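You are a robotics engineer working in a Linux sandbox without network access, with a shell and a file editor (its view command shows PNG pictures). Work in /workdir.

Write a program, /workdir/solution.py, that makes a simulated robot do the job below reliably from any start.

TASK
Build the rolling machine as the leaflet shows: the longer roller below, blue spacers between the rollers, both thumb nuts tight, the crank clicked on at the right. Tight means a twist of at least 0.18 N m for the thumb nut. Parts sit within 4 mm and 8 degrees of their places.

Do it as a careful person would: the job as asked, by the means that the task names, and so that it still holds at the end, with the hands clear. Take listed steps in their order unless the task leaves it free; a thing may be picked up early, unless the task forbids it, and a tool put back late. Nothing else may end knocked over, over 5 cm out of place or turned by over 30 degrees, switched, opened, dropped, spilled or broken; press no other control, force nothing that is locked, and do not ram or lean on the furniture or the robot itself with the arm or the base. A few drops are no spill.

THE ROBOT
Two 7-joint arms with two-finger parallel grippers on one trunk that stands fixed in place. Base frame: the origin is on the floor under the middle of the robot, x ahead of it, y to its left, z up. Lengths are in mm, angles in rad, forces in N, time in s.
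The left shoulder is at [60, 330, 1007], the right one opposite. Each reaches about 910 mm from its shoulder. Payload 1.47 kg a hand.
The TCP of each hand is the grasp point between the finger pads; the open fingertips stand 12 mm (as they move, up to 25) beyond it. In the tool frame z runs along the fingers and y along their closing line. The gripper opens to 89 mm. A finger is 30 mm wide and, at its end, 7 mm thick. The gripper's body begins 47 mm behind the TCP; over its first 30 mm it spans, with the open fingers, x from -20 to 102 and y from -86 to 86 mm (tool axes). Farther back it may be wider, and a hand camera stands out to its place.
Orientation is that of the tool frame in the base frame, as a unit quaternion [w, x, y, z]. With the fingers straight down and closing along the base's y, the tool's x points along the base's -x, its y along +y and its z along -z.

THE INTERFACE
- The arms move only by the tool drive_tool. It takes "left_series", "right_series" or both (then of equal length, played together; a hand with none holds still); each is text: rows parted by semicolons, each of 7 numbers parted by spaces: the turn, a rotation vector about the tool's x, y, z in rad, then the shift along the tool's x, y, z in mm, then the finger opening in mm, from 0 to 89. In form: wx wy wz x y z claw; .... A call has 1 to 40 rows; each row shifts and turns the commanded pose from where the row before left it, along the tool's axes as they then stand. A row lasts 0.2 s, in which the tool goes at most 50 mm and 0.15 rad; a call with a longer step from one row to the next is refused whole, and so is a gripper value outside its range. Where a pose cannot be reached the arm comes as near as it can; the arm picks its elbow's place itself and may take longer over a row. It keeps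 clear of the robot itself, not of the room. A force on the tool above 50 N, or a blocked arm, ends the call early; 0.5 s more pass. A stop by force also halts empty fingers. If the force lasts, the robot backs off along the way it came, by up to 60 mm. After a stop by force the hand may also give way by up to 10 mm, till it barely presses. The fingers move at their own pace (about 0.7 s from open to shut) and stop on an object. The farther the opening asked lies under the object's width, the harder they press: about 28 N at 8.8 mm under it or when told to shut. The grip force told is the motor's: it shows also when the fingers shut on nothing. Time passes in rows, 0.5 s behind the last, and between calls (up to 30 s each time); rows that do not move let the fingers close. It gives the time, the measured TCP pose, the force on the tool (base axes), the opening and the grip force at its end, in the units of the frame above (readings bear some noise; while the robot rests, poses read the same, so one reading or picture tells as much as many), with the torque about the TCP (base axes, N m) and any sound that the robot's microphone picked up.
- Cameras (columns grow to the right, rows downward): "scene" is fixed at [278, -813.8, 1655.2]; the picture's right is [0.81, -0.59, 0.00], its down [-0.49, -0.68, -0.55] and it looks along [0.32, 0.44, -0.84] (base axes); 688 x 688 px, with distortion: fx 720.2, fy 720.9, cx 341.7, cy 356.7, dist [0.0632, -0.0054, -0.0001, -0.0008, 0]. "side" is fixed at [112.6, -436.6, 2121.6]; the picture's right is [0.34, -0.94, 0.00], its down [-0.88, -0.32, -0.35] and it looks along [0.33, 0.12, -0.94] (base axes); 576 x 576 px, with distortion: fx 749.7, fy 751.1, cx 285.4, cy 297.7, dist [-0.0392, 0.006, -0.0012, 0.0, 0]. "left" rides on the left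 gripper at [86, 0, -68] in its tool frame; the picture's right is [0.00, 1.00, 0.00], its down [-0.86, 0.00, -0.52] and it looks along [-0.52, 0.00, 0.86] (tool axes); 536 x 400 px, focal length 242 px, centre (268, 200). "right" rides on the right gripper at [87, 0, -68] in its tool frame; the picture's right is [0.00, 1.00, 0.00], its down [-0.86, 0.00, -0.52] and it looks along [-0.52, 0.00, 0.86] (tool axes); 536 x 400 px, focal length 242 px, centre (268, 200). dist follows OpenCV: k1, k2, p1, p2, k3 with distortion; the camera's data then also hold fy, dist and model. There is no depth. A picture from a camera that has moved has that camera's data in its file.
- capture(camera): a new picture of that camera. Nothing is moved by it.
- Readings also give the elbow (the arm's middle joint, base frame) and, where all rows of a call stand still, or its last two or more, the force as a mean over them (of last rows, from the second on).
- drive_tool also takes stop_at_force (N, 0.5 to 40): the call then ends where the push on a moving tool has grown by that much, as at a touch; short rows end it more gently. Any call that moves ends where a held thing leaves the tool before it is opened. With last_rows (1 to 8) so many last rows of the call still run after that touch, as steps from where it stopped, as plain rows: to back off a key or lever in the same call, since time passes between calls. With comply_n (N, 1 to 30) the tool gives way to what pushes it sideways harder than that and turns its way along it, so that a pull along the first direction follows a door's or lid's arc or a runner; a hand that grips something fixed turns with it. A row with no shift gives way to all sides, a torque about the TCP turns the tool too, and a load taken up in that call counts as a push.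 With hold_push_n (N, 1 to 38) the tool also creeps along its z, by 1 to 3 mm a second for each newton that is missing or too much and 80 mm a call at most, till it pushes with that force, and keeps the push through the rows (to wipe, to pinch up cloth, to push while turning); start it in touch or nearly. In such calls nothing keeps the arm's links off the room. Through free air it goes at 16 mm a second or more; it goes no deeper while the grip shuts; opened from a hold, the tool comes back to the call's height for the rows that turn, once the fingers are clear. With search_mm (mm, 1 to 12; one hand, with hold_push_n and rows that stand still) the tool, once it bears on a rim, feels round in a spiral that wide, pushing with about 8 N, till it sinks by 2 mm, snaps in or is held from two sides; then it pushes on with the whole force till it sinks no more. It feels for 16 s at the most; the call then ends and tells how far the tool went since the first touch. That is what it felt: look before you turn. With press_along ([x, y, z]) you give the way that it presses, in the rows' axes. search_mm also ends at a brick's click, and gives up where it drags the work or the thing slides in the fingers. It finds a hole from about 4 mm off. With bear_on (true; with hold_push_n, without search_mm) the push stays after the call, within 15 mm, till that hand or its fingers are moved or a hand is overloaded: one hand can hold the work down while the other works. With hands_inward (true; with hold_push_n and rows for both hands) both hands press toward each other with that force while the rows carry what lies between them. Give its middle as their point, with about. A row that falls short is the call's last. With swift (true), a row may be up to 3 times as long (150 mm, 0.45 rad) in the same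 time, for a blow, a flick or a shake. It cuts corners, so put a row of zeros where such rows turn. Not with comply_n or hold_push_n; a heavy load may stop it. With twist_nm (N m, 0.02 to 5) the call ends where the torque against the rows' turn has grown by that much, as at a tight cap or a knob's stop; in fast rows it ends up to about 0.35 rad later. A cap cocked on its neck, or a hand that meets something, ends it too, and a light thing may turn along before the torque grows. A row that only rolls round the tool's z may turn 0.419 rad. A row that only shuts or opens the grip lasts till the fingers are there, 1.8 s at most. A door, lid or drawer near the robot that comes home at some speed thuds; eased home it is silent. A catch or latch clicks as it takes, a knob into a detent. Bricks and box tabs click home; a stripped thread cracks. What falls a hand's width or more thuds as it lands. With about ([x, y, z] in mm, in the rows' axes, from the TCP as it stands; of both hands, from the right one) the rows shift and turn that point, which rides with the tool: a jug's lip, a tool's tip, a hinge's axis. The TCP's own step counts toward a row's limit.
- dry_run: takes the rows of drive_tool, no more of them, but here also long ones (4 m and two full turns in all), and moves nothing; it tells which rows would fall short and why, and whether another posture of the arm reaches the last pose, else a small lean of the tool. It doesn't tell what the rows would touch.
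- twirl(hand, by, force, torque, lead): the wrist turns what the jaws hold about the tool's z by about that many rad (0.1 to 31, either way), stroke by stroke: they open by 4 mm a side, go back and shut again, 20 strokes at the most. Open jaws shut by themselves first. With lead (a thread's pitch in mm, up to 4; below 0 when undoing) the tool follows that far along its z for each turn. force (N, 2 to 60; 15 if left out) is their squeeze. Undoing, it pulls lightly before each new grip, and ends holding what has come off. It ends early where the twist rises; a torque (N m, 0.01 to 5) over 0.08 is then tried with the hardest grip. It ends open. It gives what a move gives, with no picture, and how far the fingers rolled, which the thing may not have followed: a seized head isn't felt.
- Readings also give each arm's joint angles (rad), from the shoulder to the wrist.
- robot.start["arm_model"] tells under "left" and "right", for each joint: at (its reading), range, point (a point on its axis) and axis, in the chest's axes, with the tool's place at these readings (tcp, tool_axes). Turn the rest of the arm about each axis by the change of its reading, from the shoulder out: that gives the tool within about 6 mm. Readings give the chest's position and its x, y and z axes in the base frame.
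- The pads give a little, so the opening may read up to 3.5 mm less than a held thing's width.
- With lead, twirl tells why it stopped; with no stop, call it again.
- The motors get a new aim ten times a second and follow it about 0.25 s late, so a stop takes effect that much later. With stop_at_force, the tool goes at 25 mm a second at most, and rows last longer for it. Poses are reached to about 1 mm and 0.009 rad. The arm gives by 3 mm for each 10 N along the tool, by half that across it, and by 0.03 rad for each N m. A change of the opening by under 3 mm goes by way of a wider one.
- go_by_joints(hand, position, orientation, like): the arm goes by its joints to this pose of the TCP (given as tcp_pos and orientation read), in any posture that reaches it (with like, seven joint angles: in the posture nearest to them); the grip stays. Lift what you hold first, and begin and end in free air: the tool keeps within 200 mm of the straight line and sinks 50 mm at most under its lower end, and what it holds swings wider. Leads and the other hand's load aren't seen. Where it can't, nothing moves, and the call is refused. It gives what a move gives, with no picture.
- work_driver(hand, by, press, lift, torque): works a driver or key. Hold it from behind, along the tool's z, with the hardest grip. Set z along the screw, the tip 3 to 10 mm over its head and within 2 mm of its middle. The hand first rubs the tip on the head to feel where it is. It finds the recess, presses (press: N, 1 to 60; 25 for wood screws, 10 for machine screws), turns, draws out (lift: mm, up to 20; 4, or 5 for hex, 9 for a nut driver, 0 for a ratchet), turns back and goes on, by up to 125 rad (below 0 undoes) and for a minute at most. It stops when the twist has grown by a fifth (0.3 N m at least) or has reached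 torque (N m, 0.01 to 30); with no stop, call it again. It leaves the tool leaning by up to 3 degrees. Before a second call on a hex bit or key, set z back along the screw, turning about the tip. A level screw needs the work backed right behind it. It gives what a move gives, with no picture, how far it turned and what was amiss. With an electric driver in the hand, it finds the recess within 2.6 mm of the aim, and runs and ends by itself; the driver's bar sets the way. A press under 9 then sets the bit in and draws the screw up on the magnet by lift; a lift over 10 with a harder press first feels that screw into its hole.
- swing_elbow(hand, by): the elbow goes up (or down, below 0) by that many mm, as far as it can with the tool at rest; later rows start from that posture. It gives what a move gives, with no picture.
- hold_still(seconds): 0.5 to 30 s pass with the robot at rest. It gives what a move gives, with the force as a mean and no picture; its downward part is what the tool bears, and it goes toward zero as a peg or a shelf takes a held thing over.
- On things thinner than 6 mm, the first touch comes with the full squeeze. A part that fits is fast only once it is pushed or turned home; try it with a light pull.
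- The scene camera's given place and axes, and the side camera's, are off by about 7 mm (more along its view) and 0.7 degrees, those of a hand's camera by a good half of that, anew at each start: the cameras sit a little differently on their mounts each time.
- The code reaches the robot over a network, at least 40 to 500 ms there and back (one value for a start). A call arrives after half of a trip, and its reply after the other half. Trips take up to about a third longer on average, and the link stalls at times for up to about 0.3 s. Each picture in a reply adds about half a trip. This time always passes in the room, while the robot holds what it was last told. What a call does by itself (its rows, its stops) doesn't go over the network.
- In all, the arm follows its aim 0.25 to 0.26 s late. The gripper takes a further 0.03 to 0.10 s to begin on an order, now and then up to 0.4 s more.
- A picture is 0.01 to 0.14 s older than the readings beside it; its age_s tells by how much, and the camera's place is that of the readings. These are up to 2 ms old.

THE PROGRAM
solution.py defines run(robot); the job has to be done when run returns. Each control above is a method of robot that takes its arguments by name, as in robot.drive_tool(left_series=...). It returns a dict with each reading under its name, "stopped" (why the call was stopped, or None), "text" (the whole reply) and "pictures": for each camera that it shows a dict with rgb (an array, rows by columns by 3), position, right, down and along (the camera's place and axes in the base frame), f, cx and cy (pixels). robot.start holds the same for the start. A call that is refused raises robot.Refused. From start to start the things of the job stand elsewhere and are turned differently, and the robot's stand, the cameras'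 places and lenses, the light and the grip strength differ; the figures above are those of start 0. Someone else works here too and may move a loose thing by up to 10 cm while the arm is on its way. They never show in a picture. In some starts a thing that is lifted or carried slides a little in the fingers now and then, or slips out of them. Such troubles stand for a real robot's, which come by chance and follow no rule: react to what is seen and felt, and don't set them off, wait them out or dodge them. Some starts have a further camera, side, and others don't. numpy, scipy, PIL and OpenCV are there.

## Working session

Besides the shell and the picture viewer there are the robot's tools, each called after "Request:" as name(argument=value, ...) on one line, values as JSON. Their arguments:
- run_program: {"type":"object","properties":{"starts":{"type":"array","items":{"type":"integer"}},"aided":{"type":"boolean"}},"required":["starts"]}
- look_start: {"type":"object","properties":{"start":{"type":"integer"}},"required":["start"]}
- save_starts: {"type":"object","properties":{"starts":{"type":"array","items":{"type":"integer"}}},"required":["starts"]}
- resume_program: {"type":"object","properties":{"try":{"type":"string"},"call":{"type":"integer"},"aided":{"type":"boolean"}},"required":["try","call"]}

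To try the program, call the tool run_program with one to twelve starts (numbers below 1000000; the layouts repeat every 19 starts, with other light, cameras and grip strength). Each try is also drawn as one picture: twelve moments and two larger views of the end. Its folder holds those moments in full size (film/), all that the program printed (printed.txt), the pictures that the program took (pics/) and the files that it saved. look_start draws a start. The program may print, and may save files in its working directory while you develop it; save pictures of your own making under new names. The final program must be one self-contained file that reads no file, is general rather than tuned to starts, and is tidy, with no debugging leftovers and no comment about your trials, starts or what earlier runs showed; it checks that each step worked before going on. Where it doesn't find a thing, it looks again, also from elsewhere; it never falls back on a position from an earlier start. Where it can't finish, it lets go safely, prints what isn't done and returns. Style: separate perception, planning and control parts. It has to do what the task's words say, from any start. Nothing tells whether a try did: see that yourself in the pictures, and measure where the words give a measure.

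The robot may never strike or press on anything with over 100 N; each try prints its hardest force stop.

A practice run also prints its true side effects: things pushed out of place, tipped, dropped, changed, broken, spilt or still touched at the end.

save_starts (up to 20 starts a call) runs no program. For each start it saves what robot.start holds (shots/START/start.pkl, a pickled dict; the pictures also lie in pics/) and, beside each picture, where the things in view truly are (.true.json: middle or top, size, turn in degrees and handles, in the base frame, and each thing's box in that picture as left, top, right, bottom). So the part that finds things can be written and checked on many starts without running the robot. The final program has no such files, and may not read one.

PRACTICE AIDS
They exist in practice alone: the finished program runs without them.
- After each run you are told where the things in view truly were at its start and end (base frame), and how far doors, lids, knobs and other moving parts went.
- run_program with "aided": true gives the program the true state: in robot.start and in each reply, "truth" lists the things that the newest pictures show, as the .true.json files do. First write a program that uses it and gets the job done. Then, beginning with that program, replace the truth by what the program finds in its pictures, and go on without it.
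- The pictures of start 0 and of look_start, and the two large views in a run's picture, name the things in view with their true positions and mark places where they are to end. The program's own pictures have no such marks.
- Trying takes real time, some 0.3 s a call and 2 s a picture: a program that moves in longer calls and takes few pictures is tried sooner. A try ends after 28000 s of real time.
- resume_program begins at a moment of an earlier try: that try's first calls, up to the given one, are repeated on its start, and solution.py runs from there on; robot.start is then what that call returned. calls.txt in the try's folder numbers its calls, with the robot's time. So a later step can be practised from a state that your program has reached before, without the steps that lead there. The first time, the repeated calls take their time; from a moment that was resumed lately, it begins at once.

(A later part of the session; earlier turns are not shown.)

```bash
cd /workdir && cat src/20_perception.py
```

```text
# =============================================================================
# Perception
# =============================================================================
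def chroma(colours):
    """Log red/green and log blue/green: these don't change with brightness."""
    logs = np.log(colours + 5.0)
    return np.stack([logs[..., 0] - logs[..., 1], logs[..., 2] - logs[..., 1]], axis=-1)


def ramp(value, zero, one):
    return np.clip((value - zero) / (one - zero), 0, 1)


@dataclass
class Lens:
    """What is learnt of the hand camera: its offset on the mount, and the table's hue in it."""
    mount: np.ndarray = field(default_factory=lambda: np.zeros(6))
    table_hue: np.ndarray = field(default_factory=lambda: np.zeros(2))


TABLE_GUESS = 740.0
SLID = 2.2      # a held part that is seen this far from where it was gripped has slid
STUB_CORE = rod(1, 3.5, -STUB_END + 2, -STUB_ROOT + 1)
PALM_IN_VIEW = box((30, -50, -75), (45, 50, -53))
MATERIALS = {"frame": "red", "bridge plate": "red", "spacer": "blue", "pressure block": "brass", "crank": "grey",
             "thumb nut": "black", "drive roller": "grey", "plain roller": "grey", "feed plate": "grey"}

LEAST_SUPPORT = {"red": 0.3, "blue": 0.2, "brass": 0.22, "grey": 0.27, "black": 0.35}


class View:
    """One picture of the hand camera, with the tool's pose and what the hand hides in it."""

    def __init__(self, picture, tool, opening, lens):
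        self.image = picture["rgb"].astype(np.float32)
        self.size = np.array(self.image.shape[1::-1])
        u, _, v = np.linalg.svd(np.array([picture["right"], picture["down"], picture["along"]], float).T)
        self.given = pose(picture["position"], u @ v)
        self.focal = picture["f"]
        self.centre = np.array([picture["cx"], picture["cy"]]) - 0.5
        self.tool, self.lens = tool, lens
        self.hand = placed([*gripper_shape(opening), PALM_IN_VIEW], tool)
        self._smooth = cv2.GaussianBlur(self.image, (0, 0), 0.8)
        self._maps = {}
        on_table = self.likeness("table") > 0.5
        self.table_light = np.median(self._smooth[on_table, 1]) if np.count_nonzero(on_table) > 2000 else 120.0

    @property
    def camera(self):
        return nudged(self.given, self.lens.mount)

    def project(self, points, camera=None):
        local = apply(inverse(self.camera if camera is None else camera), points)
        return local[..., :2] / np.maximum(local[..., 2:], 4.0) * self.focal + self.centre

    def on_level(self, pixel, z):
        """The point at height z that the pixel shows."""
        camera = self.camera
        ray = camera[:3, :3] @ np.append((np.asarray(pixel) - self.centre) / self.focal, 1)
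        return camera[:3, 3] + ray * (z - camera[2, 3]) / min(ray[2], -1e-3)

    def scale_at(self, point):
        """Pixels per mm."""
        return self.focal / max(apply(inverse(self.camera), point)[2], 20.0)

    def shows(self, point, margin=0):
        pixel = self.project(point)
        ahead = apply(inverse(self.camera), point)[2] > 20
        return ahead and np.all(pixel > margin) and np.all(pixel < self.size - 1 - margin)

    def silhouette(self, solids, grow=0):
        mask = np.zeros(self.image.shape[:2], np.uint8)
        for solid in solids:
            hull = cv2.convexHull(self.project(solid).astype(np.float32))
            cv2.fillConvexPoly(mask, np.int32(np.round(hull * 8)), 1, shift=3)
        if grow:
            mask = cv2.dilate(mask, cv2.getStructuringElement(cv2.MORPH_ELLIPSE, (2 * grow + 1,) * 2))
        return mask > 0

    def likeness_of(self, colours, material):
        """From 0 to 1: how much the colours look like the material."""
        hue = chroma(colours) - self.lens.table_hue
        red, blue, light = hue[..., 0], hue[..., 1], colours[..., 1]
        if material == "table":
            return ramp(np.abs(red), 0.09, 0.04) * ramp(np.abs(blue), 0.14, 0.07) * ramp(light, 25, 45)
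        if material == "red":
            return ramp(red + 1.2 * np.minimum(blue, 0), 0.2, 0.5) * ramp(red, 0.3, 0.6)
        if material == "blue":
            return ramp(blue - red, 0.15, 0.55)
        if material == "brass":
            glaring, mirroring_red = ramp(light, 205, 230), ramp(-blue, 0.5, 0.7) * ramp(red, 0.5, 0.7)
            return np.maximum.reduce([ramp(-blue - 1.1 * np.abs(red), 0.04, 0.25), glaring, mirroring_red])
        light = light / self.table_light
        neutral = ramp(red + 0.5 * blue, 0.04, 0.12) * ramp(red, -0.05, 0.03)
        if material == "black":
            neutral = neutral * ramp(light, 0.95, 0.7)
        return np.maximum(neutral, ramp(light, 0.5, 0.33)) * ramp(np.abs(red - blue), 0.6, 0.35)

    def likeness(self, material):
        if material not in self._maps:
            self._maps[material] = self.likeness_of(self._smooth, material).astype(np.float32)
        return self._maps[material]


def learn_table_hue(image):
    """The table is the greenest of the large, lit areas."""
    colours = cv2.GaussianBlur(np.float32(image), (0, 0), 2).reshape(-1, 3)
    hues = chroma(colours[colours[:, 1] > np.percentile(colours[:, 1], 45)])
    return np.median(hues[hues[:, 0] < np.percentile(hues[:, 0], 55)], axis=0)


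def outline(view, solids, covers=(), spacing=2.5):
    """Points on the outline of the solids, with their pixels and outward normals in the picture."""
    camera = view.camera
    hulls = []
    for solid in [*solids, *covers]:
        pixels = view.project(solid, camera)
        order = cv2.convexHull(pixels.astype(np.float32), returnPoints=False).ravel()
        sides = np.roll(pixels[order], -1, axis=0) - pixels[order]
        lengths = np.maximum(np.linalg.norm(sides, axis=1), 1e-9)
        hulls.append((solid[order], pixels[order], lengths, np.c_[sides[:, 1], -sides[:, 0]] / lengths[:, None]))
    found = []
    for number, (corners, _, lengths, normals) in enumerate(hulls[:len(solids)]):
        depths = apply(inverse(camera), corners)[:, 2]
        if depths.min() < 15:
            continue
        run = np.r_[0, np.cumsum(lengths)]
        stations = np.arange(spacing / 2, run[-1], spacing)
        side = np.searchsorted(run, stations) - 1
        after = (side + 1) % len(corners)
        share = (stations - run[side]) / lengths[side]
        share = share / depths[after] / (share / depths[after] + (1 - share) / depths[side])
        points = corners[side] + (corners[after] - corners[side]) * share[:, None]
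        pixels, normals = view.project(points, camera), normals[side]
        keep = np.all((pixels > 4) & (pixels < view.size - 5), axis=1)
        for other, (_, starts, _, faces) in enumerate(hulls):
            if other != number:
                margin = -0.3 if other < len(solids) else 2.0
                limits = (starts * faces).sum(axis=1)
                keep &= (pixels @ faces.T - limits).max(axis=1) > margin
                keep &= ((pixels + 2.5 * normals) @ faces.T - limits).max(axis=1) > 0.5
        found.append((points[keep], pixels[keep], normals[keep]))
    return [np.concatenate(column) for column in zip(*found)] if found else [np.zeros((0, n)) for n in (3, 2, 2)]


def find_edges(view, pixels, normals, reach, material):
    """Where the material ends along each normal (px from the given pixel), and how clearly (0 to 1)."""
    steps = np.arange(-reach - 3, reach + 3.01, 0.5)
    grid = (pixels[:, None] + normals[:, None] * steps[None, :, None]).astype(np.float32)
    colours = cv2.remap(view.image, grid[..., 0], grid[..., 1], cv2.INTER_LINEAR, borderMode=cv2.BORDER_REPLICATE)
    windows = np.lib.stride_tricks.sliding_window_view(colours, 13, axis=1)
    inner, outer = windows[..., 1:4].mean(axis=-1), windows[..., 9:12].mean(axis=-1)
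    clarity = view.likeness_of(inner, material) - view.likeness_of(outer, material)
    dimmer = ramp((outer[..., 1] + 5) / (inner[..., 1] + 5), 1.1, 1.4) * view.likeness_of(outer, "table")
    clarity = np.maximum(clarity, dimmer)
    contrast = np.linalg.norm(windows[..., 4:6].mean(axis=-1) - windows[..., 7:9].mean(axis=-1), axis=-1)
    merit = clarity * np.sqrt(contrast / (inner + outer + 10).mean(axis=-1)) / (1 + 0.5 * (steps[6:-6] / reach) ** 2)
    rows, best = np.arange(len(pixels)), merit.argmax(axis=1)
    inner, outer, window = inner[rows, best], outer[rows, best], windows[rows, best]
    change = inner - outer
    share = np.einsum("nck,nc->nk", window - outer[..., None], change) / ((change ** 2).sum(axis=1)[:, None] + 1e-6)
    return steps[best + 6] + np.clip((share[:, 2:11].sum(axis=1) - 4.5) * 0.5, -1.5, 1.5), clarity[rows, best]


def robust_solve(residuals, start, prior, spread, softness, rounds=3):
    """Gauss-Newton with Cauchy weights; the unknowns are held to `prior` within `spread`."""
    free = np.flatnonzero(spread)
    x = start.copy()
    for _ in range(rounds):
        values = residuals(x)
        slopes = np.array([(residuals(x + 1e-3 * spread * np.eye(len(x))[k]) - values) * 1e3 for k in free]).T
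        weights = 1 / (1 + (values / softness) ** 2)
        normal = slopes.T @ (slopes * weights[:, None]) + np.eye(len(free))
        pull = slopes.T @ (weights * values) + (x - prior)[free] / spread[free]
        x[free] -= spread[free] * np.linalg.solve(normal, pull)
    return x


@dataclass
class Fit:
    pose: np.ndarray
    support: float      # the share of the visible outline that was found in the pictures
    points: int         # how many outline points were visible


def fit_outline(views, shape, material, guess, spread, reach, covers=(), calibrate=False, bleed=0.0):
    """Moves the shape from `guess` till its outline lies on the edges in the views.

    `spread` tells how far it may be off along (mm) and about (degrees) its own axes, `reach` how far (mm)
    edges are sought, `bleed` by how much (px) blur may make it look larger or smaller all round.
    With `calibrate` the camera's place on its mount is fitted as well.
    """
    lens = views[0].lens
    spread = np.r_[spread[:3], np.radians(spread[3:]), [5, 5, 8, 0.01, 0.01, 0.01] if calibrate else np.zeros(6), bleed]
    x, prior = np.r_[np.zeros(6), lens.mount, 0], np.zeros(13)
    support, visible = 0.0, 0
    for stage in (reach, reach, reach / 2, reach / 4, 0, 0):
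        current = nudged(guess, x)
        seen, visible = [], 0
        for view in views:
            points, pixels, normals = outline(view, placed(shape, current), [*view.hand, *covers])
            visible += len(points)
            if len(points):
                pixel_reach = np.ceil(max(2.0, stage * view.scale_at(current[:3, 3])))
                offsets, clarity = find_edges(view, pixels, normals, pixel_reach, material)
                good = clarity > 0.3
                edges = pixels + normals * offsets[:, None]
                seen.append((view, apply(inverse(current), points[good]), edges[good], normals[good], pixel_reach))
        if sum(len(entry[1]) for entry in seen) < 8:
            return Fit(guess, 0.0, visible)

        def residuals(values):
            moved = nudged(guess, values)
            return np.concatenate([((view.project(apply(moved, local), nudged(view.given, values[6:])) - edges)
                                    * normals).sum(axis=1) for view, local, edges, normals, _ in seen]) + values[12]

        x = robust_solve(residuals, x, prior, spread, max(entry[4] for entry in seen) / 4)
        lens.mount = x[6:12].copy()
        support = np.count_nonzero(np.abs(residuals(x)) < 1.0) / visible
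    return Fit(nudged(guess, x), support, visible)


def likeness_within(views, solids, material, covers=()):
    """The mean likeness of what the views show where the solids would be; None if they show too little."""
    values = [view.likeness(material)[view.silhouette(solids) & ~view.silhouette([*view.hand, *covers], 2)]
              for view in views if view.shows(np.concatenate(solids).mean(axis=0))]
    values = np.concatenate(values) if values else []
    return float(np.mean(values)) if len(values) >= 12 else None


class TopMap:
    """A rectangle of the table on which the views are laid out, as seen from above."""
    CELL = 2.0

    def __init__(self, low, high):
        self.origin = np.array(low[:2], float)
        self.cells = tuple(int(n) for n in (np.array(high[:2]) - self.origin) / self.CELL)

    def points(self, z):
        flat = self.origin + np.moveaxis(np.indices(self.cells), 0, -1) * self.CELL
        return np.dstack([flat, np.full(self.cells, z)])

    def cell(self, points):
        cells = np.clip(np.int32((np.asarray(points)[..., :2] - self.origin) / self.CELL), 0, np.array(self.cells) - 1)
        return cells[..., 0], cells[..., 1]

    def layers(self, views, material, z, covers=()):
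        """Each view's likeness to the material at height z, NaN where it doesn't show the cell."""
        points = self.points(z)
        layers = []
        for view in views:
            values = np.where(view.silhouette([*view.hand, *covers], 4), np.nan, view.likeness(material))
            pixels = view.project(points).astype(np.float32)
            layers.append(cv2.remap(values, pixels[..., 0], pixels[..., 1], cv2.INTER_LINEAR, borderValue=np.nan))
        return np.array(layers)

    def agreed(self, views, material, z, covers=()):
        """High where the views that show a cell agree on the material."""
        layers = self.layers(views, material, z, covers)
        mean = np.nansum(layers, axis=0) / np.maximum(np.isfinite(layers).sum(axis=0), 1)
        return np.float32(mean + np.nan_to_num(np.fmin.reduce(layers))) / 2

    def footprint(self, shape, yaw, radius):
        mask = np.zeros((2 * radius + 1,) * 2, np.uint8)
        for solid in placed(shape, pose(rotation=turn(Z, yaw))):
            hull = cv2.convexHull((solid[:, 1::-1] / self.CELL + radius).astype(np.float32))
            hull -= 0.2 * np.sign(hull - hull.mean(axis=0))
            cv2.fillConvexPoly(mask, np.int32(np.round(hull * 8)), 1, shift=3)
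        return mask

    def matches(self, values, shape, yaws, count, allowed=True):
        """The best of the allowed places for the shape's footprint, as (score, x, y, yaw)."""
        radius = int(max(np.linalg.norm(solid[:, :2], axis=1).max() for solid in shape) / self.CELL) + 5
        best, best_yaw = np.full(values.shape, -1.0), np.zeros(values.shape)
        for yaw in yaws:
            inside = self.footprint(shape, yaw, radius)
            ring = cv2.dilate(inside, np.ones((7, 7), np.uint8)) - inside
            score = cv2.filter2D(values, -1, np.float32(inside / inside.sum() - ring / ring.sum()),
                                 borderType=cv2.BORDER_CONSTANT)
            best_yaw[score > best] = yaw
            best = np.maximum(best, np.where(allowed, score, -1.0))
        found = []
        for _ in range(count):
            cell = np.unravel_index(best.argmax(), best.shape)
            found.append((best[cell], *(self.origin + self.CELL * np.array(cell)), best_yaw[cell]))
            taken = np.zeros(np.add(best.shape, 2 * radius), np.uint8)
< truncated lines 287-366 >
...at(corners[0])

    corners = np.concatenate(solids)
    ranked = sorted(((worth(view), number) for number, view in enumerate(views) if view.shows(corners.mean(axis=0))))
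    return [views[number] for value, number in ranked[::-1][:count] if value > 0.01]


def tell_roller(views, roller, covers):
    """The roller under its right name and the right way round: the longer one has a stub at one end."""
    ways = [roller.pose @ pose(rotation=turn(Z, yaw)) for yaw in (0, 180)]
    values = [likeness_within(views, placed([STUB_CORE], way), "grey", covers) or 0 for way in ways]
    return Part("drive roller" if max(values) > 0.58 else "plain roller", ways[np.argmax(values)])


RACK_LEVELS = {"drive roller": 8, "plain roller": 8, "bridge plate": 20, "feed plate": 20}


def find_long_parts(views, kind, level, allowed, covers):
    """Rollers and plates are found by their footprints."""
    sought = "plain roller" if "roller" in kind else kind
    rest = pose((0, 0, level + (14 if "roller" in kind else 0)))
    shape = placed(SHAPES[sought], rest)
    values = WORKSPACE.agreed(views, MATERIALS[kind], shape[0][:, 2].mean(), covers)
    found = []
    for score, x, y, yaw in WORKSPACE.matches(values, shape, range(0, 180, 3), 4, allowed):
        part = Part(sought, pose((x, y, 0), turn(Z, yaw)) @ rest)
        chosen = clearest(views, part.solids, covers) if score > 0.35 else []
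        if chosen:
            part = refit(chosen, part, covers, 6.0)
            if "roller" in kind:
                part = refit(chosen, tell_roller(chosen, part, covers), covers)
            part.support *= likeness_within(chosen, part.solids, MATERIALS[kind], covers) or 0
            found.append(part)
    return [part for part in found if part.kind == kind]


def centre_of(mask):
    moments = cv2.moments(np.uint8(mask), True)
    return np.array([moments["m10"], moments["m01"]]) / max(moments["m00"], 1)


def blob_at(view, material, solids):
    """The patches of the material that the view shows in the solids' place."""
    mask = np.uint8((view.likeness(material) > 0.5) & ~view.silhouette(view.hand, 1))
    if material in ("black", "grey"):       # where red and green meet, they blur into a grey line
        mask = cv2.morphologyEx(mask, cv2.MORPH_OPEN, cv2.getStructuringElement(cv2.MORPH_ELLIPSE, (7, 7)))
    labels = cv2.connectedComponents(mask)[1]
    counts = np.bincount(labels[view.silhouette(solids)], minlength=2)[1:]
    return np.isin(labels, 1 + np.flatnonzero(counts > 0.3 * counts.max()))


def agreement(view, part, blob, covers=()):
    """From 0 to 1: how far the part's silhouette and the blob are the same, where nothing hides them."""
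    mask, free = view.silhouette(part.solids), ~view.silhouette([*view.hand, *covers])
    return np.count_nonzero(mask & blob & free) / max(np.count_nonzero((mask | blob) & free), 1)


def match_blob(view, blob, kind, place, lie, yaws):
    """The part laid under the blob at each of the headings, as (agreement, part)."""
    middle = view.on_level(centre_of(blob), place[2] + 8)
    for yaw in yaws:
        part = Part(kind, pose(place, turn(Z, yaw)) @ lie)
        part.pose = shifted(part.pose, middle - view.on_level(centre_of(view.silhouette(part.solids)), place[2] + 8))
        yield agreement(view, part, blob), part


def shows_collar(views, nut):
    """Whether a nut that lies flat has its collar on top; the collar's wall then shows as a dark arc."""
    top, dips = nut.foot + HEIGHTS[nut.kind] * Z, []
    for view in views:
        rays = np.array([turn(Z, heading(view.camera[:3, 3] - top) + angle) @ X for angle in range(-30, 31, 10)])
        pixels = view.project(top + np.arange(4.5, 11.6, 0.5)[:, None, None] * rays).astype(np.float32)
        light = cv2.remap(view.image[..., 1], pixels[..., 0], pixels[..., 1], cv2.INTER_LINEAR).mean(axis=1) + 5
        dips.append(np.min(light / np.minimum(np.maximum.accumulate(light), np.maximum.accumulate(light[::-1])[::-1])))
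    return np.median(dips) < 0.88


def recognise(views, kind, place, covers, ways, expected=None):
    """The part that best explains what the views show at the place, lying in one of the ways; None if none does."""
    core = expected.solids if expected else [box(place + (-6, -6, 3), place + (6, 6, 9))]
    blobs = [(view, blob_at(view, MATERIALS[kind], core)) for view in views]
    shown = [(view, blob) for view, blob in blobs if blob.any()]
    guesses = [expected] if expected and shown else []
    for lie, yaws in ways:
        matches = [match for view, blob in shown[:3] for match in match_blob(view, blob, kind, place, lie, yaws)]
        guesses += [part for value, part in sorted(matches, key=lambda match: -match[0])[:3] if value > 0.4]
    options = []
    for guess in guesses:
        part = refit(views, guess, covers, rise=0.15)
        part.support *= np.mean([agreement(view, part, blob, covers) for view, blob in blobs]) ** 0.5
        if kind == "crank":     # from above, only the black knob tells its ends apart
            part.support *= 0.4 + 0.6 * ramp(likeness_within(views, placed([KNOB], part.pose), "black", covers) or 0, 0.2, 0.7)
        if kind == "thumb nut" and len(ways) > 1 and part.flat and shows_collar(views, part) == part.upright:
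            part.support *= 0.75
        options.append(part)
    return max(options, key=lambda part: part.support, default=None)


def find_bare_table(views, table, covers):
    """Two maps: where the bare table is seen, and what lies within the table's edges."""
    seen = np.nan_to_num(np.fmax.reduce(WORKSPACE.layers(views, "table", table, covers))) > 0.5
    _, labels, sizes, _ = cv2.connectedComponentsWithStats(cv2.morphologyEx(np.uint8(seen), cv2.MORPH_OPEN, np.ones((5, 5))))
    bare = np.uint8(labels == 1 + sizes[1:, cv2.CC_STAT_AREA].argmax())
    return bare, cv2.fillConvexPoly(np.zeros_like(bare), cv2.convexHull(cv2.findNonZero(bare)), 1)


def find_small_parts(views, kind, level, weights, covers, ways):
    """Small parts are blobs of their material that stand out from what lies round them."""
    values = WORKSPACE.agreed(views, MATERIALS[kind], level + 6, covers)
    values = (cv2.blur(values, (7, 7)) - 0.7 * cv2.blur(values, (31, 31))) * weights
    found = []
    for _ in range(8):
        cell = np.unravel_index(values.argmax(), values.shape)
        if values[cell] < 0.28:
            break
        cv2.circle(values, (int(cell[1]), int(cell[0])), 12, 0, -1)
        place = WORKSPACE.points(level)[cell]
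        part = recognise(clearest(views, [box(place - (15, 15, 0), place + 15)], covers), kind, place, covers, ways)
        if part and part.support > 0.2 and len(ways) > 1:       # once more, with the views that suit its exact place
            part = recognise(clearest(views, part.solids, covers, 6), kind, np.r_[part.foot[:2], level], covers, ways, part)
        found += [part] if part else []
    return found


def overlap(part, other):
    """Whether two parts claim the same place."""
    points = part.points[::5] * (1, 1, 0.3)
    return np.mean(KDTree(other.points * (1, 1, 0.3)).query(points)[0] < 5) > 0.25


def fit_held(view, part):
    """The held part (in tool axes) as the view shows it, and how far it has slid on the pads (infinite if in doubt)."""
    attitude, guess = pose(rotation=part.pose[:3, :3]), view.tool @ pose(part.pose[:3, 3])
    shape = placed(SHAPES[part.kind], attitude)
    points = outline(view, placed(shape, guess), view.hand)[0]

    def slide(fit):
        """How far it has moved across the line of sight; one view tells little along that line."""
        rows = (view.project(apply(fit.pose @ inverse(guess), points)) - view.project(points))[:, 1]
        return np.median(np.abs(rows) / [view.scale_at(point) for point in points])

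    near, far = (fit_outline([view], shape, MATERIALS[part.kind], guess, spread, reach, bleed=1.0)
                 for spread, reach in (((1.5, 1, 1, 1, 2, 1), 3), ((5, 1, 5, 1, 8, 1), 9)))
    fit = far if far.support > near.support + (0.1 if slide(far) > SLID else 0.3) else near
    note("  in hand", near.points, near.support, inverse(guess) @ near.pose, slide(near), far.support, inverse(guess) @ far.pose, slide(far))
    return inverse(view.tool) @ fit.pose @ attitude, np.inf if fit is far or fit.support < 0.3 else slide(fit)


def in_front(view, solids, others):
    """Those of the other solids that hide some of the solids."""
    eye = view.camera[:3, 3]
    rays = surface_points(solids, 5.0) - eye
    hiding = []
    for other in others:
        faces = ConvexHull(other).equations
        slopes = rays @ faces[:, :3].T
        shares = -(faces[:, :3] @ eye + faces[:, 3]) / np.where(slopes == 0, 1e-9, slopes)
        enter, leave = np.where(slopes < 0, shares, 0).max(axis=1), np.where(slopes >= 0, shares, 2).min(axis=1)
        if np.any((enter < leave) & (enter < 0.985)):
            hiding.append(other)
    return hiding


def presence(view, kind, place, others):
    """From 0 to 1: how well a view of the post's outside shows the part at the place."""
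    solids = placed(SHAPES[kind], place)
    value = likeness_within([view], solids, MATERIALS[kind], in_front(view, solids, others)) or 0.0
    if kind == "plain roller":      # the roller below looks the same, but doesn't hide the spacer's top
        value *= 1 - (likeness_within([view], placed([rod(1, 6, -93, -91)], place), "blue") or 0.0)
    return value


def measure_plate(views, plate, others):
    """The pose of a plate that lies on or near its seat, and whether that is askew."""
    covers = [solid for view in views for solid in in_front(view, plate.solids, others)]
    fit = fit_outline(views, SHAPES[plate.kind], MATERIALS[plate.kind], plate.pose, (8, 4, 8, 4, 3, 4), 12, covers)
    corners = SHAPES[plate.kind][0]
    return fit.pose, np.linalg.norm(apply(fit.pose, corners) - apply(plate.pose, corners), axis=1).max() > 9


@dataclass
class Scene:
    """What is known of the table and the things on it."""
    frame: np.ndarray
    leaflet: list = field(default_factory=list)
    loose: list = field(default_factory=list)
    built: list = field(default_factory=list)
    failed: list = field(default_factory=list)      # tool poses at which taking a part went wrong
    tumbled: set = field(default_factory=set)       # kinds of which a part may lie anywhere and any way up
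    room: np.ndarray = None     # for each cell of the workspace: how far it is from the table's edge

    @property
    def table(self):
        return self.frame[2, 3]

    @property
    def machine(self):
        return [*placed(FRAME + STUDS + PINS, self.frame), *(solid for part in self.built for solid in part.solids)]

    def loose_of(self, kind):
        return [part for part in self.loose if part.kind == kind]

    def covers(self, level, kind):
        """The solids that may hide a loose part of the kind that rests on the level."""
        long_parts = [] if kind in LONG_PARTS else [part for part in self.loose if part.kind in LONG_PARTS]
        solids = self.machine + self.leaflet + [solid for part in long_parts for solid in part.solids]
        return [solid for solid in solids if solid[:, 2].max() > level + 13]

    def obstacles(self, without=None):
        """Points on all things."""
        points = [part.points for part in self.loose + self.built if part is not without]
        points += [surface_points(self.leaflet, 12.0)] if self.leaflet else []
        return np.concatenate([apply(self.frame, shape_points("frame")), *points])

    def shelves(self, bare, off_frame):
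        """The levels on which a dropped part may have come to rest, each with a map of its extent."""
        within = np.uint8(self.room > 6)
        yield self.table, within * off_frame
        yield self.table + 7.5, within * (1 - cv2.erode(bare, np.ones((5, 5))))
        for plate in [part for part in self.loose + self.built if "plate" in part.kind]:
            corners = np.int32(WORKSPACE.cell(plate.solids[0]))[::-1].T
            yield plate.solids[0][:, 2].max(), cv2.fillConvexPoly(np.zeros_like(bare), cv2.convexHull(corners.copy()), 1)

    def add(self, found):
        """Takes on the parts that are seen well enough and don't claim another's place, the best seen first."""
        for part in sorted(found, key=lambda part: -part.support):
            if part.support > LEAST_SUPPORT[MATERIALS[part.kind]] and not any(overlap(part, other) for other in self.loose):
                self.loose.append(part)

    def update(self, views, kinds, missed=None):
        """Finds the loose parts of these kinds anew; one of the kind `missed` is also sought in unusual places."""
        self.loose, table = [], self.table
        bare, within = find_bare_table(views, table, self.covers(table, None))
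        self.room = cv2.distanceTransform(within, cv2.DIST_L2, 3) * WORKSPACE.CELL
        off_frame = np.any(np.abs(apply(inverse(self.frame), WORKSPACE.points(0))[..., :2]) > (60, 100), axis=-1)
        in_the_open = off_frame * (self.room > 6) * ramp(cv2.blur(np.float32(bare | 1 - within), (45, 45)), 0.35, 0.5)

        def long_parts(kind):
            for level in [table + RACK_LEVELS[kind], table] if kind == missed else [table + RACK_LEVELS[kind]]:
                yield from find_long_parts(views, kind, level, off_frame & (self.room > 25), self.covers(level, kind))

        def small_parts(kind):
            ways = lies(kind) if kind in self.tumbled else lies(kind)[:1]
            for level, weights in self.shelves(bare, off_frame) if kind == missed else [(table, in_the_open)]:
                yield from find_small_parts(views, kind, level, weights, self.covers(level, kind), ways)

        self.add([part for kind in kinds if kind in LONG_PARTS for part in long_parts(kind)])
        self.add([part for kind in kinds if kind not in LONG_PARTS for part in small_parts(kind)])

    def look_closely(self, views, part):
        """The loose part as close views show it, where it was expected; None if it isn't there."""
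        covers, view = self.covers(part.foot[2], part.kind), views[-1]
        seen = refit(views, part, covers)
        if part.kind not in LONG_PARTS and part.support == 0 and seen.support < 0.6:
            lie = resting(part.kind, part.pose[:3, :3])
            seen = recognise(views, part.kind, part.foot, covers, [(lie, range(0, 360, 15))], part) or seen
        filled = likeness_within([view], seen.solids, MATERIALS[part.kind], covers)
        note("  seen", part.kind, seen.support, filled, inverse(part.pose) @ seen.pose)
        if filled is not None and filled < 0.5:
            return None
        if len(outline(view, part.solids, [*view.hand, *covers])[0]) < 20:     # too much of it is hidden to tell
            return part
        if part.kind == "thumb nut" and part.kind in self.tumbled and seen.upright and shows_collar([view], seen):
            seen.pose = pose(seen.foot) @ resting(part.kind, turn(X, 180))
        return seen if seen.support > 0.22 else None
```

```bash
cd /workdir && cat src/30_planning.py src/40_control.py
```

```text
# =============================================================================
# Planning
# =============================================================================
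class Kinematics:
    """The arm's joint angles for a tool pose, in the posture with the elbow up."""
    USUAL = np.array([0.0, -0.3, 0.0, 1.9, 0.0, 1.0, 0.0])

    def __init__(self, start, name):
        model = start["arm_model"][name]
        chest = np.array(start["chest position"])
        self.at, self.limits = np.array(model["at"]), np.array(model["range"])
        self.axes = np.array(model["axis"]) / np.linalg.norm(model["axis"], axis=1)[:, None]
        self.points = np.array(model["point"]) + chest
        self.tool = pose(model["tcp"] + chest, Rotation.from_matrix(np.array(model["tool_axes"]).T).as_matrix())

    def forward(self, angles):
        """The tool's pose and its Jacobian, with lengths in units of 300 mm."""
        chain, axes, points = np.eye(4), [], []
        turns = Rotation.from_rotvec(self.axes * (angles - self.at)[:, None]).as_matrix()
        for axis, point, rotation in zip(self.axes, self.points, turns):
            axes.append(chain[:3, :3] @ axis)
            points.append(apply(chain, point))
            chain = chain @ pose(point - rotation @ point, rotation)
        tool = chain @ self.tool
        return tool, np.r_[np.cross(axes, tool[:3, 3] - np.array(points)).T / 300, np.array(axes).T]

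    def bearing(self, tool):
        return heading(apply(tool, (0, 0, -250)) - self.points[0])

    def side(self, tool, roll=0.0):
        """The camera's heading, counted on from the arm's as the wrist, at about `roll` rad, has turned it."""
        expected = self.bearing(tool) - np.degrees(roll)
        return expected + (heading(tool[:3, 1]) + 90 - expected + 180) % 360 - 180

    def cramped(self, angles):
        """Whether the shoulder or the wrist has wound up near to its end."""
        room = np.minimum(angles - self.limits[:, 0], self.limits[:, 1] - angles)
        return room[0] < 0.5 or room[6] < 0.05

    @staticmethod
    def strain(angles):
        """How awkward a posture is: a twisted wrist, or one so straight that it may flip over."""
        return 0.3 * abs(angles[6]) + 0.5 * abs(angles[4]) + 8 * max(0.8 - angles[5], 0)

    def solve(self, tool, margin=0.1):
        """Joint angles that keep clear of the limits and of a stretched elbow; None where there are none."""
        bearing = self.bearing(tool)
        usual = self.USUAL + np.radians([bearing, 0, 0, 0, 0, 0, bearing - self.side(tool)])
        low, high = self.limits[:, 0] + margin, self.limits[:, 1] - margin
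        low[3] = 0.72
        angles = usual.copy()
        for step in range(40):
            reached, jacobian = self.forward(angles)
            error = np.r_[(tool[:3, 3] - reached[:3, 3]) / 300, rotation_vector(tool @ inverse(reached))]
            if step > 10 and np.abs(error).max() < 0.003:
                return angles
            drift = 0.4 * (usual - angles) * [0, 0, 1, 0, 0, 0, 0] if step < 10 else np.zeros(7)
            change = drift + jacobian.T @ np.linalg.solve(jacobian @ jacobian.T + 0.003 * np.eye(6), error - jacobian @ drift)
            angles = np.clip(angles + change / max(1, np.abs(change).max() / 0.4), low, high)
        return None


def hand_shape(opening):
    return [*gripper_shape(opening), *PALM, CAMERA_BODY]


@functools.cache
def hand_points(opening):
    return surface_points(hand_shape(opening), 12.0)


def swept(solids, way):
    """The faces of the room that each solid passes through on a straight way."""
    return [np.unique(ConvexHull(np.r_[solid, solid + way]).equations.round(4), axis=0) for solid in solids]


def least_gap(hulls, points):
    return min(((faces[:, :3] @ points.T + faces[:, 3:]).max(axis=0).min() for faces in hulls if len(points)), default=25.0)


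@functools.cache
def hand_hulls(opening, way):
    return swept(hand_shape(opening), way)


def clearance(tool, opening, obstacles, way=(0, 0, 0)):
    """The least gap between the hand and the obstacles' points, as it goes along the way."""
    local, way = apply(inverse(tool), obstacles), np.round(way @ tool[:3, :3])
    local = local[np.all(np.abs(local - (30, 0, -110) - way / 2) < (100, 110, 170) + np.abs(way) / 2, axis=1)]
    return least_gap(hand_hulls(round(opening), tuple(way)), local)


def route(scene, start, goal, sides, body, via=(), low=False):
    """Poses from over the start to over the goal, on which the points of `body` pass well above all things.

    `sides` are the camera's headings at both ends; `via` are places on the table to pass over.
    A `low` route climbs only where it has to.
    """
    obstacles = scene.obstacles()
    relief = np.full(WORKSPACE.cells, scene.table + 45, np.float32)
    np.maximum.at(relief, WORKSPACE.cell(obstacles), obstacles[:, 2])
    relief = cv2.dilate(relief, cv2.getStructuringElement(cv2.MORPH_ELLIPSE, (21, 21))) + 18

    corners = np.array([point[:2] for point in (start[:3, 3], *via, goal[:3, 3])])
    run = np.r_[0, np.cumsum(np.linalg.norm(np.diff(corners, axis=0), axis=1) + 1e-6)]
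    leans = Rotation.from_matrix([turn(Z, -side) @ tool[:3, :3] for side, tool in zip(sides, (start, goal))])
    angle = np.hypot(sides[1] - sides[0], np.degrees((leans[0].inv() * leans[1]).magnitude()))
    shares = np.linspace(0, 1, int(max(run[-1] / 33, angle / 7.5)) + 2)
    path = [pose([*(np.interp(share * run[-1], run, axis) for axis in corners.T), 0],
                 turn(Z, np.interp(share, (0, 1), sides)) @ Slerp((0, 1), leans)(share).as_matrix()) for share in shares]

    heights = np.array([(relief[WORKSPACE.cell(points)] - points[:, 2]).max() for points in (apply(tool, body) for tool in path)])
    heights[[0, -1]] = np.maximum(heights[[0, -1]], (start[2, 3], goal[2, 3]))
    steps = np.arange(len(path))
    if low:
        heights = (heights - 22 * np.abs(steps[:, None] - steps)).max(axis=1)
    else:
        for first, last in itertools.combinations(steps, 2):
            heights = np.maximum(heights, np.interp(steps, (first, last), heights[[first, last]], left=0, right=0))
    return [shifted(tool, height * Z) for tool, height in zip(path, heights)]


GRIP_DEPTHS = {"spacer": 8, "pressure block": 11, "thumb nut": 11}


def way_in(kind):
    """Shifts from its seat, in the frame's axes, at which the part is looked at, brought on, lined up and let go."""
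    level = seat(kind, 0)[2, 3]
    if kind == "crank":
        return np.outer([STUB_END - STUB_ROOT + 12, STUB_END - STUB_ROOT + 4, 0], -Y)
    if kind == "feed plate":
        return np.array([(-12, 0, STUD_TOP + 8 - level), (-12, 0, PIN_TOP + 8 - level), (0, 0, PIN_TOP + 8 - level), (0, 0, 0)])
    if kind in SLIDERS:
        return np.outer(POST_TOP - level + np.array([24, 2, GRIP_DEPTHS[kind] + 1 - HEIGHTS[kind]]), Z)
    over = (POST_TOP + 17 if "roller" in kind else STUD_TOP + 3) - level
    return np.outer([over + 8, over, 0], Z)


@dataclass(eq=False)
class Grip:
    tool: np.ndarray    # the tool's pose in the part's axes
    width: float
    opening: float      # on the way to the part
    cost: float = 0.0
    slack: float = 2.5  # by how much the width may be off
    slanted: bool = False   # whether the hand comes and goes along its fingers, and not from straight above

    def back(self, tool):
        """The direction in which the hand leaves from the tool pose."""
        return -tool[:3, 2] if self.slanted else Z

    @property
    def release(self):
        """The opening for letting go."""
        return self.width + 6


def grip_at(point, depth, side, tilt, width, opening, cost=0.0, aside=0.0):
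    """A grip that has the part's `point` `depth` behind the shut fingertips and `aside` towards the camera."""
    tool = pose(point, hand_axes(side, tilt)) @ pose((-aside, 0, depth - fingertip(width)))
    return Grip(tool, width, opening, cost)


def fitting_grips(kind):
    """Grips in which the part can be put into the machine."""
    if "roller" in kind:
        return [grip_at((0, 0, 0), 7, side, 15, 28, 46) for side in (90, -90)]
    if kind == "bridge plate":
        return [grip_at((0, 0, 4), depth, side, tilt, 56, 74, cost) for side in (90, -90)
                for depth, tilt, cost in ((9, 0, 0), (9, 15, 1), (9, 30, 2), (3, 0, 2))]
    if kind == "feed plate":
        return [grip_at((0, y, 16), 10.5 - tilt / 5, side, tilt, 6, 20, abs(tilt - 10) / 10, -tilt / 4)
                for y in (66.5, -66.5) for side in (0, 180) for tilt in (0, 10, 20)]
    if kind == "crank":
        return [grip_at((0, 0, 12.5), 6, 0, 45, 22, 40, aside=-7)]
    width, sides = (14, (0, 180)) if kind in SLIDERS else (27.5, range(0, 360, 30))
    return [grip_at((0, 0, HEIGHTS[kind]), GRIP_DEPTHS[kind], side, 0, width, width + 16) for side in sides]


def pinch(part, handle, side, tilt, room, shift=(0, 0, 0)):
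    """A grip on a handle of the resting part, with the fingers just clear of what it rests on.

    The fingers open by `room` more than it is wide; `shift` is along the camera's heading and up.
    """
    axes = turn(Z, side)
    corners = apply(part.pose, handle) @ axes
    low, high = corners.min(axis=0), corners.max(axis=0)
    point, width = axes @ (low + high) / 2, high[1] - low[1]
    aside, lean = -tilt / 5, np.radians(abs(tilt))
    depth = min((point[2] - part.foot[2] - 2 - (15.5 - abs(aside)) * np.sin(lean)) / np.cos(lean), 7)
    tool = grip_at(point + axes @ shift, depth, side, tilt, width, 0, aside=aside).tool
    grip = Grip(inverse(part.pose) @ tool, width, width + room, slack=max(7, width - 13))
    on_pad = apply(inverse(tool), point)
    holds = abs(on_pad[0]) < 16 and on_pad[2] < fingertip(width) + 2
    return grip if holds and clearance(grip.tool, grip.opening, shape_points(part.kind)) > 2 else None


def handles(kind):
    """The corners of those pieces of a small part that can be pinched, each with a cost."""
    if kind == "crank":
        return [(SHAPES[kind][0], 0), (np.maximum(KNOB, (0, -99, 14)), 1.5)]
    return [(np.concatenate(SHAPES[kind]), 0)]


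def square_side(part):
    """A heading along one of the part's level axes."""
    return heading(part.pose[:, np.abs(part.pose[2, :3]).argmin()])


def carrying_grips(part, tilts=(0, 15, -15, 30, 45)):
    """Grips that meet a small part squarely, and will do for laying it somewhere else."""
    sides = square_side(part) + np.arange(0, 360, 30 if part.kind not in SLIDERS and part.flat else 90)
    grips = []
    for (handle, cost), side, tilt in itertools.product(handles(part.kind), sides, tilts):
        grip = pinch(part, handle, side, tilt, 16) or pinch(part, handle, side, tilt, 10)
        if grip:
            grips.append(replace(grip, cost=cost + abs(tilt - tilts[0]) / 15))
    return grips


def cramped_grips(part):
    """Grips for carrying a small part out of a tight place: askew, off centre, opened less, or from the side."""
    shifts = [(along, 0, up) for along in (0, 5, -5, 10, -10) for up in (0, 6)]
    grips = []
    for (handle, cost), askew, tilt, shift in itertools.product(handles(part.kind), np.arange(0, 360, 22.5), (0, 20, -20, 40, 58), shifts):
        grip = pinch(part, handle, square_side(part) + askew, tilt, 10, shift)
        if grip:
            grips.append(replace(grip, cost=cost + (askew % 90 > 0) + abs(tilt) / 40 + np.linalg.norm(shift) / 6, slanted=tilt > 0))
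    return grips


def tipped(part, grip, angle):
    """The part's rotation once the hand has swung it by the angle about the closing line."""
    return turn((part.pose @ grip.tool)[:3, 1], -angle) @ part.pose[:3, :3]


def toppled(part, grip):
    """The part's rotation once it has been tipped onto its next face; a slider is the same either way up."""
    rotation = tipped(part, grip, 90)
    return rotation @ turn(X, 180) if part.kind in SLIDERS and rotation[2, 2] < -0.9 else rotation


def onward_grips(part):
    """Grips for fitting an upright part, or for tipping another one nearer to upright."""
    if part.upright:
        return fitting_grips(part.kind)
    return [grip for grip in carrying_grips(part, (55, 45)) if toppled(part, grip)[2, 2] > part.pose[2, 2] + 0.5]


def near(points, place, radius):
    return points[np.linalg.norm(points[:, :2] - place[:2], axis=1) < radius]


def gap_to(part, others):
    return min((KDTree(other.points).query(part.points)[0].min() for other in others), default=np.inf)


@dataclass
class Plan:
    part: Part
    grip: Grip
    target: np.ndarray      # where the part is let go: its seat in the frame's axes, or a place in the base frame
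    rest: Part = None       # how it lies afterwards, if it is only laid somewhere else


LOOK_HEIGHTS = (70, 30)
SPOTS = [(x, y, 0) for y in (-250, -290, -210, -330) for x in (-20, -70, 30, -120)]
SWING = 75


def spots_on_table(scene):
    spots = apply(scene.frame, SPOTS)
    return spots[scene.room[WORKSPACE.cell(spots)] > 60]


def barest_spot(scene):
    spots = spots_on_table(scene)
    return spots[KDTree(scene.obstacles()).query(spots)[0].argmax()]


class Planner:
    """Plans what to do with one loose part, among all the other things."""

    def __init__(self, kinematics, scene, part):
        self.kinematics, self.scene, self.part = kinematics, scene, part
        self.obstacles = scene.obstacles(part)

    def cost(self, tool, grip, level, back=Z):
        """How awkward it is to come into the tool pose over the level from `back`; infinite where it can't be done."""
        fingers, body = (np.concatenate(placed(shape, tool))[:, 2].min() - level
                         for shape in (gripper_shape(grip.width), [*PALM, CAMERA_BODY]))
        if fingers < 0 or body < 8:
            return np.inf
        way, obstacles, gap = LOOK_HEIGHTS[0] * back, near(self.obstacles, tool[:3, 3], 300), 12
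        for start, opening, leg in ((tool, grip.width, 0 * Z), (tool, grip.opening, way), (shifted(tool, way), grip.opening, 120 * Z)):
            gap = min(gap, clearance(start, opening, obstacles, leg) + (0 if leg.any() else 1))
            if gap < 1.5:
                return np.inf
        postures = [self.kinematics.solve(each) for each in (tool, shifted(tool, way))]
        if any(angles is None for angles in postures):
            return np.inf
        failures = sum(max(difference(tool, failed)) < 12 for failed in self.scene.failed)
        return grip.cost + self.kinematics.strain(postures[1]) + (12 - gap) / 4 + 5 * failures

    def snags(self, part, back):
        """Whether the part would meet something as it is drawn out that way and then lifted."""
        way = LOOK_HEIGHTS[0] * back
        hulls = swept(part.solids, way) + swept(placed(part.solids, pose(way)), 120 * Z)
        obstacles = near(self.obstacles, part.foot, 130)
        return least_gap(hulls, obstacles[obstacles[:, 2] > part.foot[2] + 12]) < -0.5

    def ranked(self, part, grips, enough=24):
        """Grips in which the part can be taken, as (cost, grip), the best first."""
        level = min(part.foot[2], self.scene.table + 8) if part.kind in LONG_PARTS else part.foot[2]
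        options = []
        for grip in sorted(grips, key=lambda grip: grip.cost):
            tool = part.pose @ grip.tool
            cost = self.cost(tool, grip, level, grip.back(tool))
            if np.isfinite(cost) and (part.kind in LONG_PARTS or not self.snags(part, grip.back(tool))):
                options.append((cost, grip))
            if len(options) == enough:
                break
        return sorted(options, key=lambda option: option[0])

    def fitting(self, end):
        """The best way to take the part straight to its seat; None if there is none."""
        part, frame, kinematics = self.part, self.scene.frame, self.kinematics
        options = []
        for cost, grip in self.ranked(part, fitting_grips(part.kind) if part.upright else []):
            for symmetry in symmetries(part.kind):
                target = seat(part.kind, end) @ symmetry
                tools = [frame @ shifted(target, shift) @ grip.tool for shift in way_in(part.kind)]
                roll = abs(np.radians(kinematics.bearing(tools[-1]) - kinematics.side(tools[-1])))
                if roll < 2.6:
                    options.append((cost + roll, tools, Plan(part, grip, target)))
        obstacles = near(self.obstacles, frame[:3, 3], 300)
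        for _, tools, plan in sorted(options, key=lambda option: option[0]):
            if all(kinematics.solve(tool) is not None and clearance(tool, plan.grip.release, obstacles) > 0 for tool in tools):
                return plan
        return None

    def laying(self, grip, swing, spot):
        """A way to lay the part on the spot, swung over by `swing`, and what that and taking it again cost."""
        part, table = self.part, self.scene.table
        rest = Part(part.kind, spot @ resting(part.kind, toppled(part, grip) if swing else part.pose[:3, :3]))
        if any(len(near(self.obstacles, solid.mean(axis=0), 35)) for solid in rest.solids):
            return np.inf, None
        place = spot @ resting(part.kind, tipped(part, grip, swing))
        fingers = np.concatenate(placed(gripper_shape(grip.width), place @ grip.tool))[:, 2].min()
        place = shifted(place, max(table + 0.5 - fingers, 0) * Z)
        cost = self.cost(place @ grip.tool, grip, table)
        onward = self.ranked(rest, onward_grips(rest), 2) if np.isfinite(cost) else []
        return (cost + onward[0][0], Plan(part, grip, place, rest)) if onward else (np.inf, None)

    def moving(self):
        """The best way to lay a small part on a bare spot, nearer to upright if it can be; None if there is none."""
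        part = self.part
        if part.kind in LONG_PARTS:
            return None
        ways = [] if part.upright else [(onward_grips, SWING)]
        for grips, swing in [*ways, (carrying_grips, 0), (cramped_grips, 0)]:
            takings = self.ranked(part, grips(part))[:4]
            for spot in spots_on_table(self.scene):
                options = [(first + cost, plan) for first, grip in takings for yaw in range(0, 360, 30)
                           for cost, plan in [self.laying(grip, swing, pose(spot, turn(Z, yaw)))] if plan]
                if options:
                    return min(options, key=lambda option: option[0])[1]
        return None


def make_plan(kinematics, scene, kind, end):
    """What to do next for fitting a part of the kind: take one, lay one out, or clear a neighbour away."""
    parts = scene.loose_of(kind)
    planners = [Planner(kinematics, scene, part) for part in parts]
    neighbours = sorted((other for other in scene.loose if other.kind != kind and gap_to(other, parts) < 60),
                        key=lambda other: gap_to(other, parts))
    plans = itertools.chain((planner.fitting(end) for planner in planners), (planner.moving() for planner in planners),
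                            (Planner(kinematics, scene, other).moving() for other in neighbours))
    return next((plan for plan in plans if plan), None)


def camera_pose(position, side, tilt):
    """The tool pose that brings the camera to the position."""
    return pose(position, hand_axes(side, tilt)) @ pose(-CAMERA_IN_TOOL)


# =============================================================================
# Control
# =============================================================================
class Mishap(Exception):
    """A step didn't go as planned; the job may try it again."""


class Refusal(Mishap):
    """The robot refused a call, and nothing has moved."""


class Impasse(Exception):
    """The job can't go on."""


class Hand:
    """Moves of one arm.

    Rows count from the commanded pose, which isn't told, and the joints stick and slip around it.
    So `aim` estimates it from the rows sent and the poses read, with `doubt` as its variance.
    """
    STICKING = 0.4

    def __init__(self, robot, name):
        self.robot, self.name = robot, name
        self.opening = OPEN
        self.held_width = None
        self.sounds = ""
        self.take(robot.start)

    def reading(self, key):
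        return self.reply[f"{self.name}_{key}"]

    @property
    def pose(self):
        w, x, y, z = self.reading("orientation")
        return pose(self.reading("tcp_pos"), Rotation.from_quat([x, y, z, w]).as_matrix())

    @property
    def width(self):
        return self.reading("gripper_width")

    @property
    def angles(self):
        return np.array(self.reading("joint angles"))

    def take(self, reply):
        """Takes the reply of a call after which the commanded pose is known from the reading alone."""
        self.reply = reply
        self.aim, self.doubt = self.pose, self.STICKING ** 2

    def call(self, control, **arguments):
        """Works one of the robot's controls and checks that nothing was lost; returns why it stopped, if it did."""
        try:
            self.reply = control(**arguments)
        except self.robot.Refused as refusal:
            self.take(self.reply)
            raise Refusal("the arm refused a move") from refusal
        self.sounds += str(self.reply.get("heard") or "")
        stopped = self.reply["stopped"] or ""
        if self.held_width and (self.width < 0.5 * self.held_width or "left the tool" in stopped):
            self.held_width = None
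            self.take(self.reply)
            raise Mishap("it slipped out of the fingers")
        return stopped

    def drive(self, rows, **options):
        """Plays rows of turn and shift; False if they were cut short."""
        for first in range(0, len(rows), 40):
            series = "; ".join(" ".join(f"{value:.5f}" for value in (*row, self.opening)) for row in rows[first:first + 40])
            if self.call(self.robot.drive_tool, **{f"{self.name}_series": series}, **options):
                self.take(self.reply)
                return False
        return True

    def move(self, *goals, step=45.0, **options):
        """Goes through the poses on straight lines, `step` mm to a row at most; False if it was cut short."""
        rows = []
        for goal in goals:
            spin, shift = rotation_vector(inverse(self.aim) @ goal), goal[:3, 3] - self.aim[:3, 3]
            count = int(max(np.linalg.norm(shift) / step, np.linalg.norm(spin) / 0.145)) + 1
            for number in range(count):
                axes = self.aim[:3, :3] @ Rotation.from_rotvec(spin * number / count).as_matrix()
                rows.append(np.r_[spin, axes.T @ shift] / count)
            self.aim = goal
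            self.doubt += (0.008 * np.linalg.norm(shift)) ** 2 + (3 * np.linalg.norm(spin)) ** 2 + 0.01
        if not self.drive(rows, **options):
            return False
        miss = inverse(self.aim) @ self.pose
        gain = 1.0 if np.linalg.norm(miss[:3, 3]) > 3 else self.doubt / (self.doubt + self.STICKING ** 2)
        self.aim = nudged(self.aim, gain * np.r_[miss[:3, 3], rotation_vector(miss)])
        self.doubt = gain * self.STICKING ** 2
        return True

    def go(self, goal, force=8.0):
        """Goes slowly to a pose near things, and expects no touch; a single stop may be the arm's own jolt."""
        if not any(self.move(goal, step=10, stop_at_force=force) for _ in range(2)):
            raise Mishap("the hand met something")

    def settle(self, goal, rounds=4):
        """Goes to a near pose as exactly as the arm can."""
        for _ in range(rounds):
            self.go(goal)
            distance, angle = difference(self.pose, goal)
            if distance < 0.5 and angle < 0.3 and self.doubt < 0.08:
                break
        if difference(self.pose, goal)[0] > 3:
            raise Mishap("the arm doesn't get there")

    def feel(self, by, force, step=2.0):
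        """Goes by the given shift or till a touch; returns how far it went."""
        start = self.aim[:3, 3]
        self.move(shifted(self.aim, by), step=step, stop_at_force=force)
        return (self.pose[:3, 3] - start) @ by / np.linalg.norm(by)

    def search(self, direction, force, radius):
        """Presses along the direction and feels round for the hole; returns how far it went."""
        start = self.pose
        self.drive([np.zeros(6)] * 3, hold_push_n=force, search_mm=radius, press_along=(direction @ start[:3, :3]).tolist())
        self.take(self.reply)
        return (self.pose[:3, 3] - start[:3, 3]) @ direction

    def open(self, opening):
        self.opening, self.held_width = opening, None
        self.drive([np.zeros(6)])

    def grip(self, width, slack=2.5):
        """Shuts the fingers; True if they stop on something of about that width."""
        self.open(0.0)
        if abs(self.width - width) < slack:
            self.held_width = self.width
        return self.held_width is not None

    def twirl(self, by, **options):
        """Turns what is between the fingers; returns why that stopped, if it did."""
        self.held_width = None
        stopped = self.call(self.robot.twirl, hand=self.name, by=by, **options)
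        self.take(self.reply)
        self.opening = self.width
        return stopped

    def swing(self, goal, angles):
        """Goes by the joints, into the posture nearest to the angles; False if the arm finds no way there."""
        x, y, z, w = Rotation.from_matrix(goal[:3, :3]).as_quat().tolist()
        try:
            self.call(self.robot.go_by_joints, hand=self.name, position=goal[:3, 3].tolist(),
                      orientation=[w, x, y, z], like=angles.tolist())
        except Refusal:
            return False
        self.take(self.reply)
        return True

    def picture(self):
        return self.robot.capture(camera=self.name)["pictures"][self.name]
```

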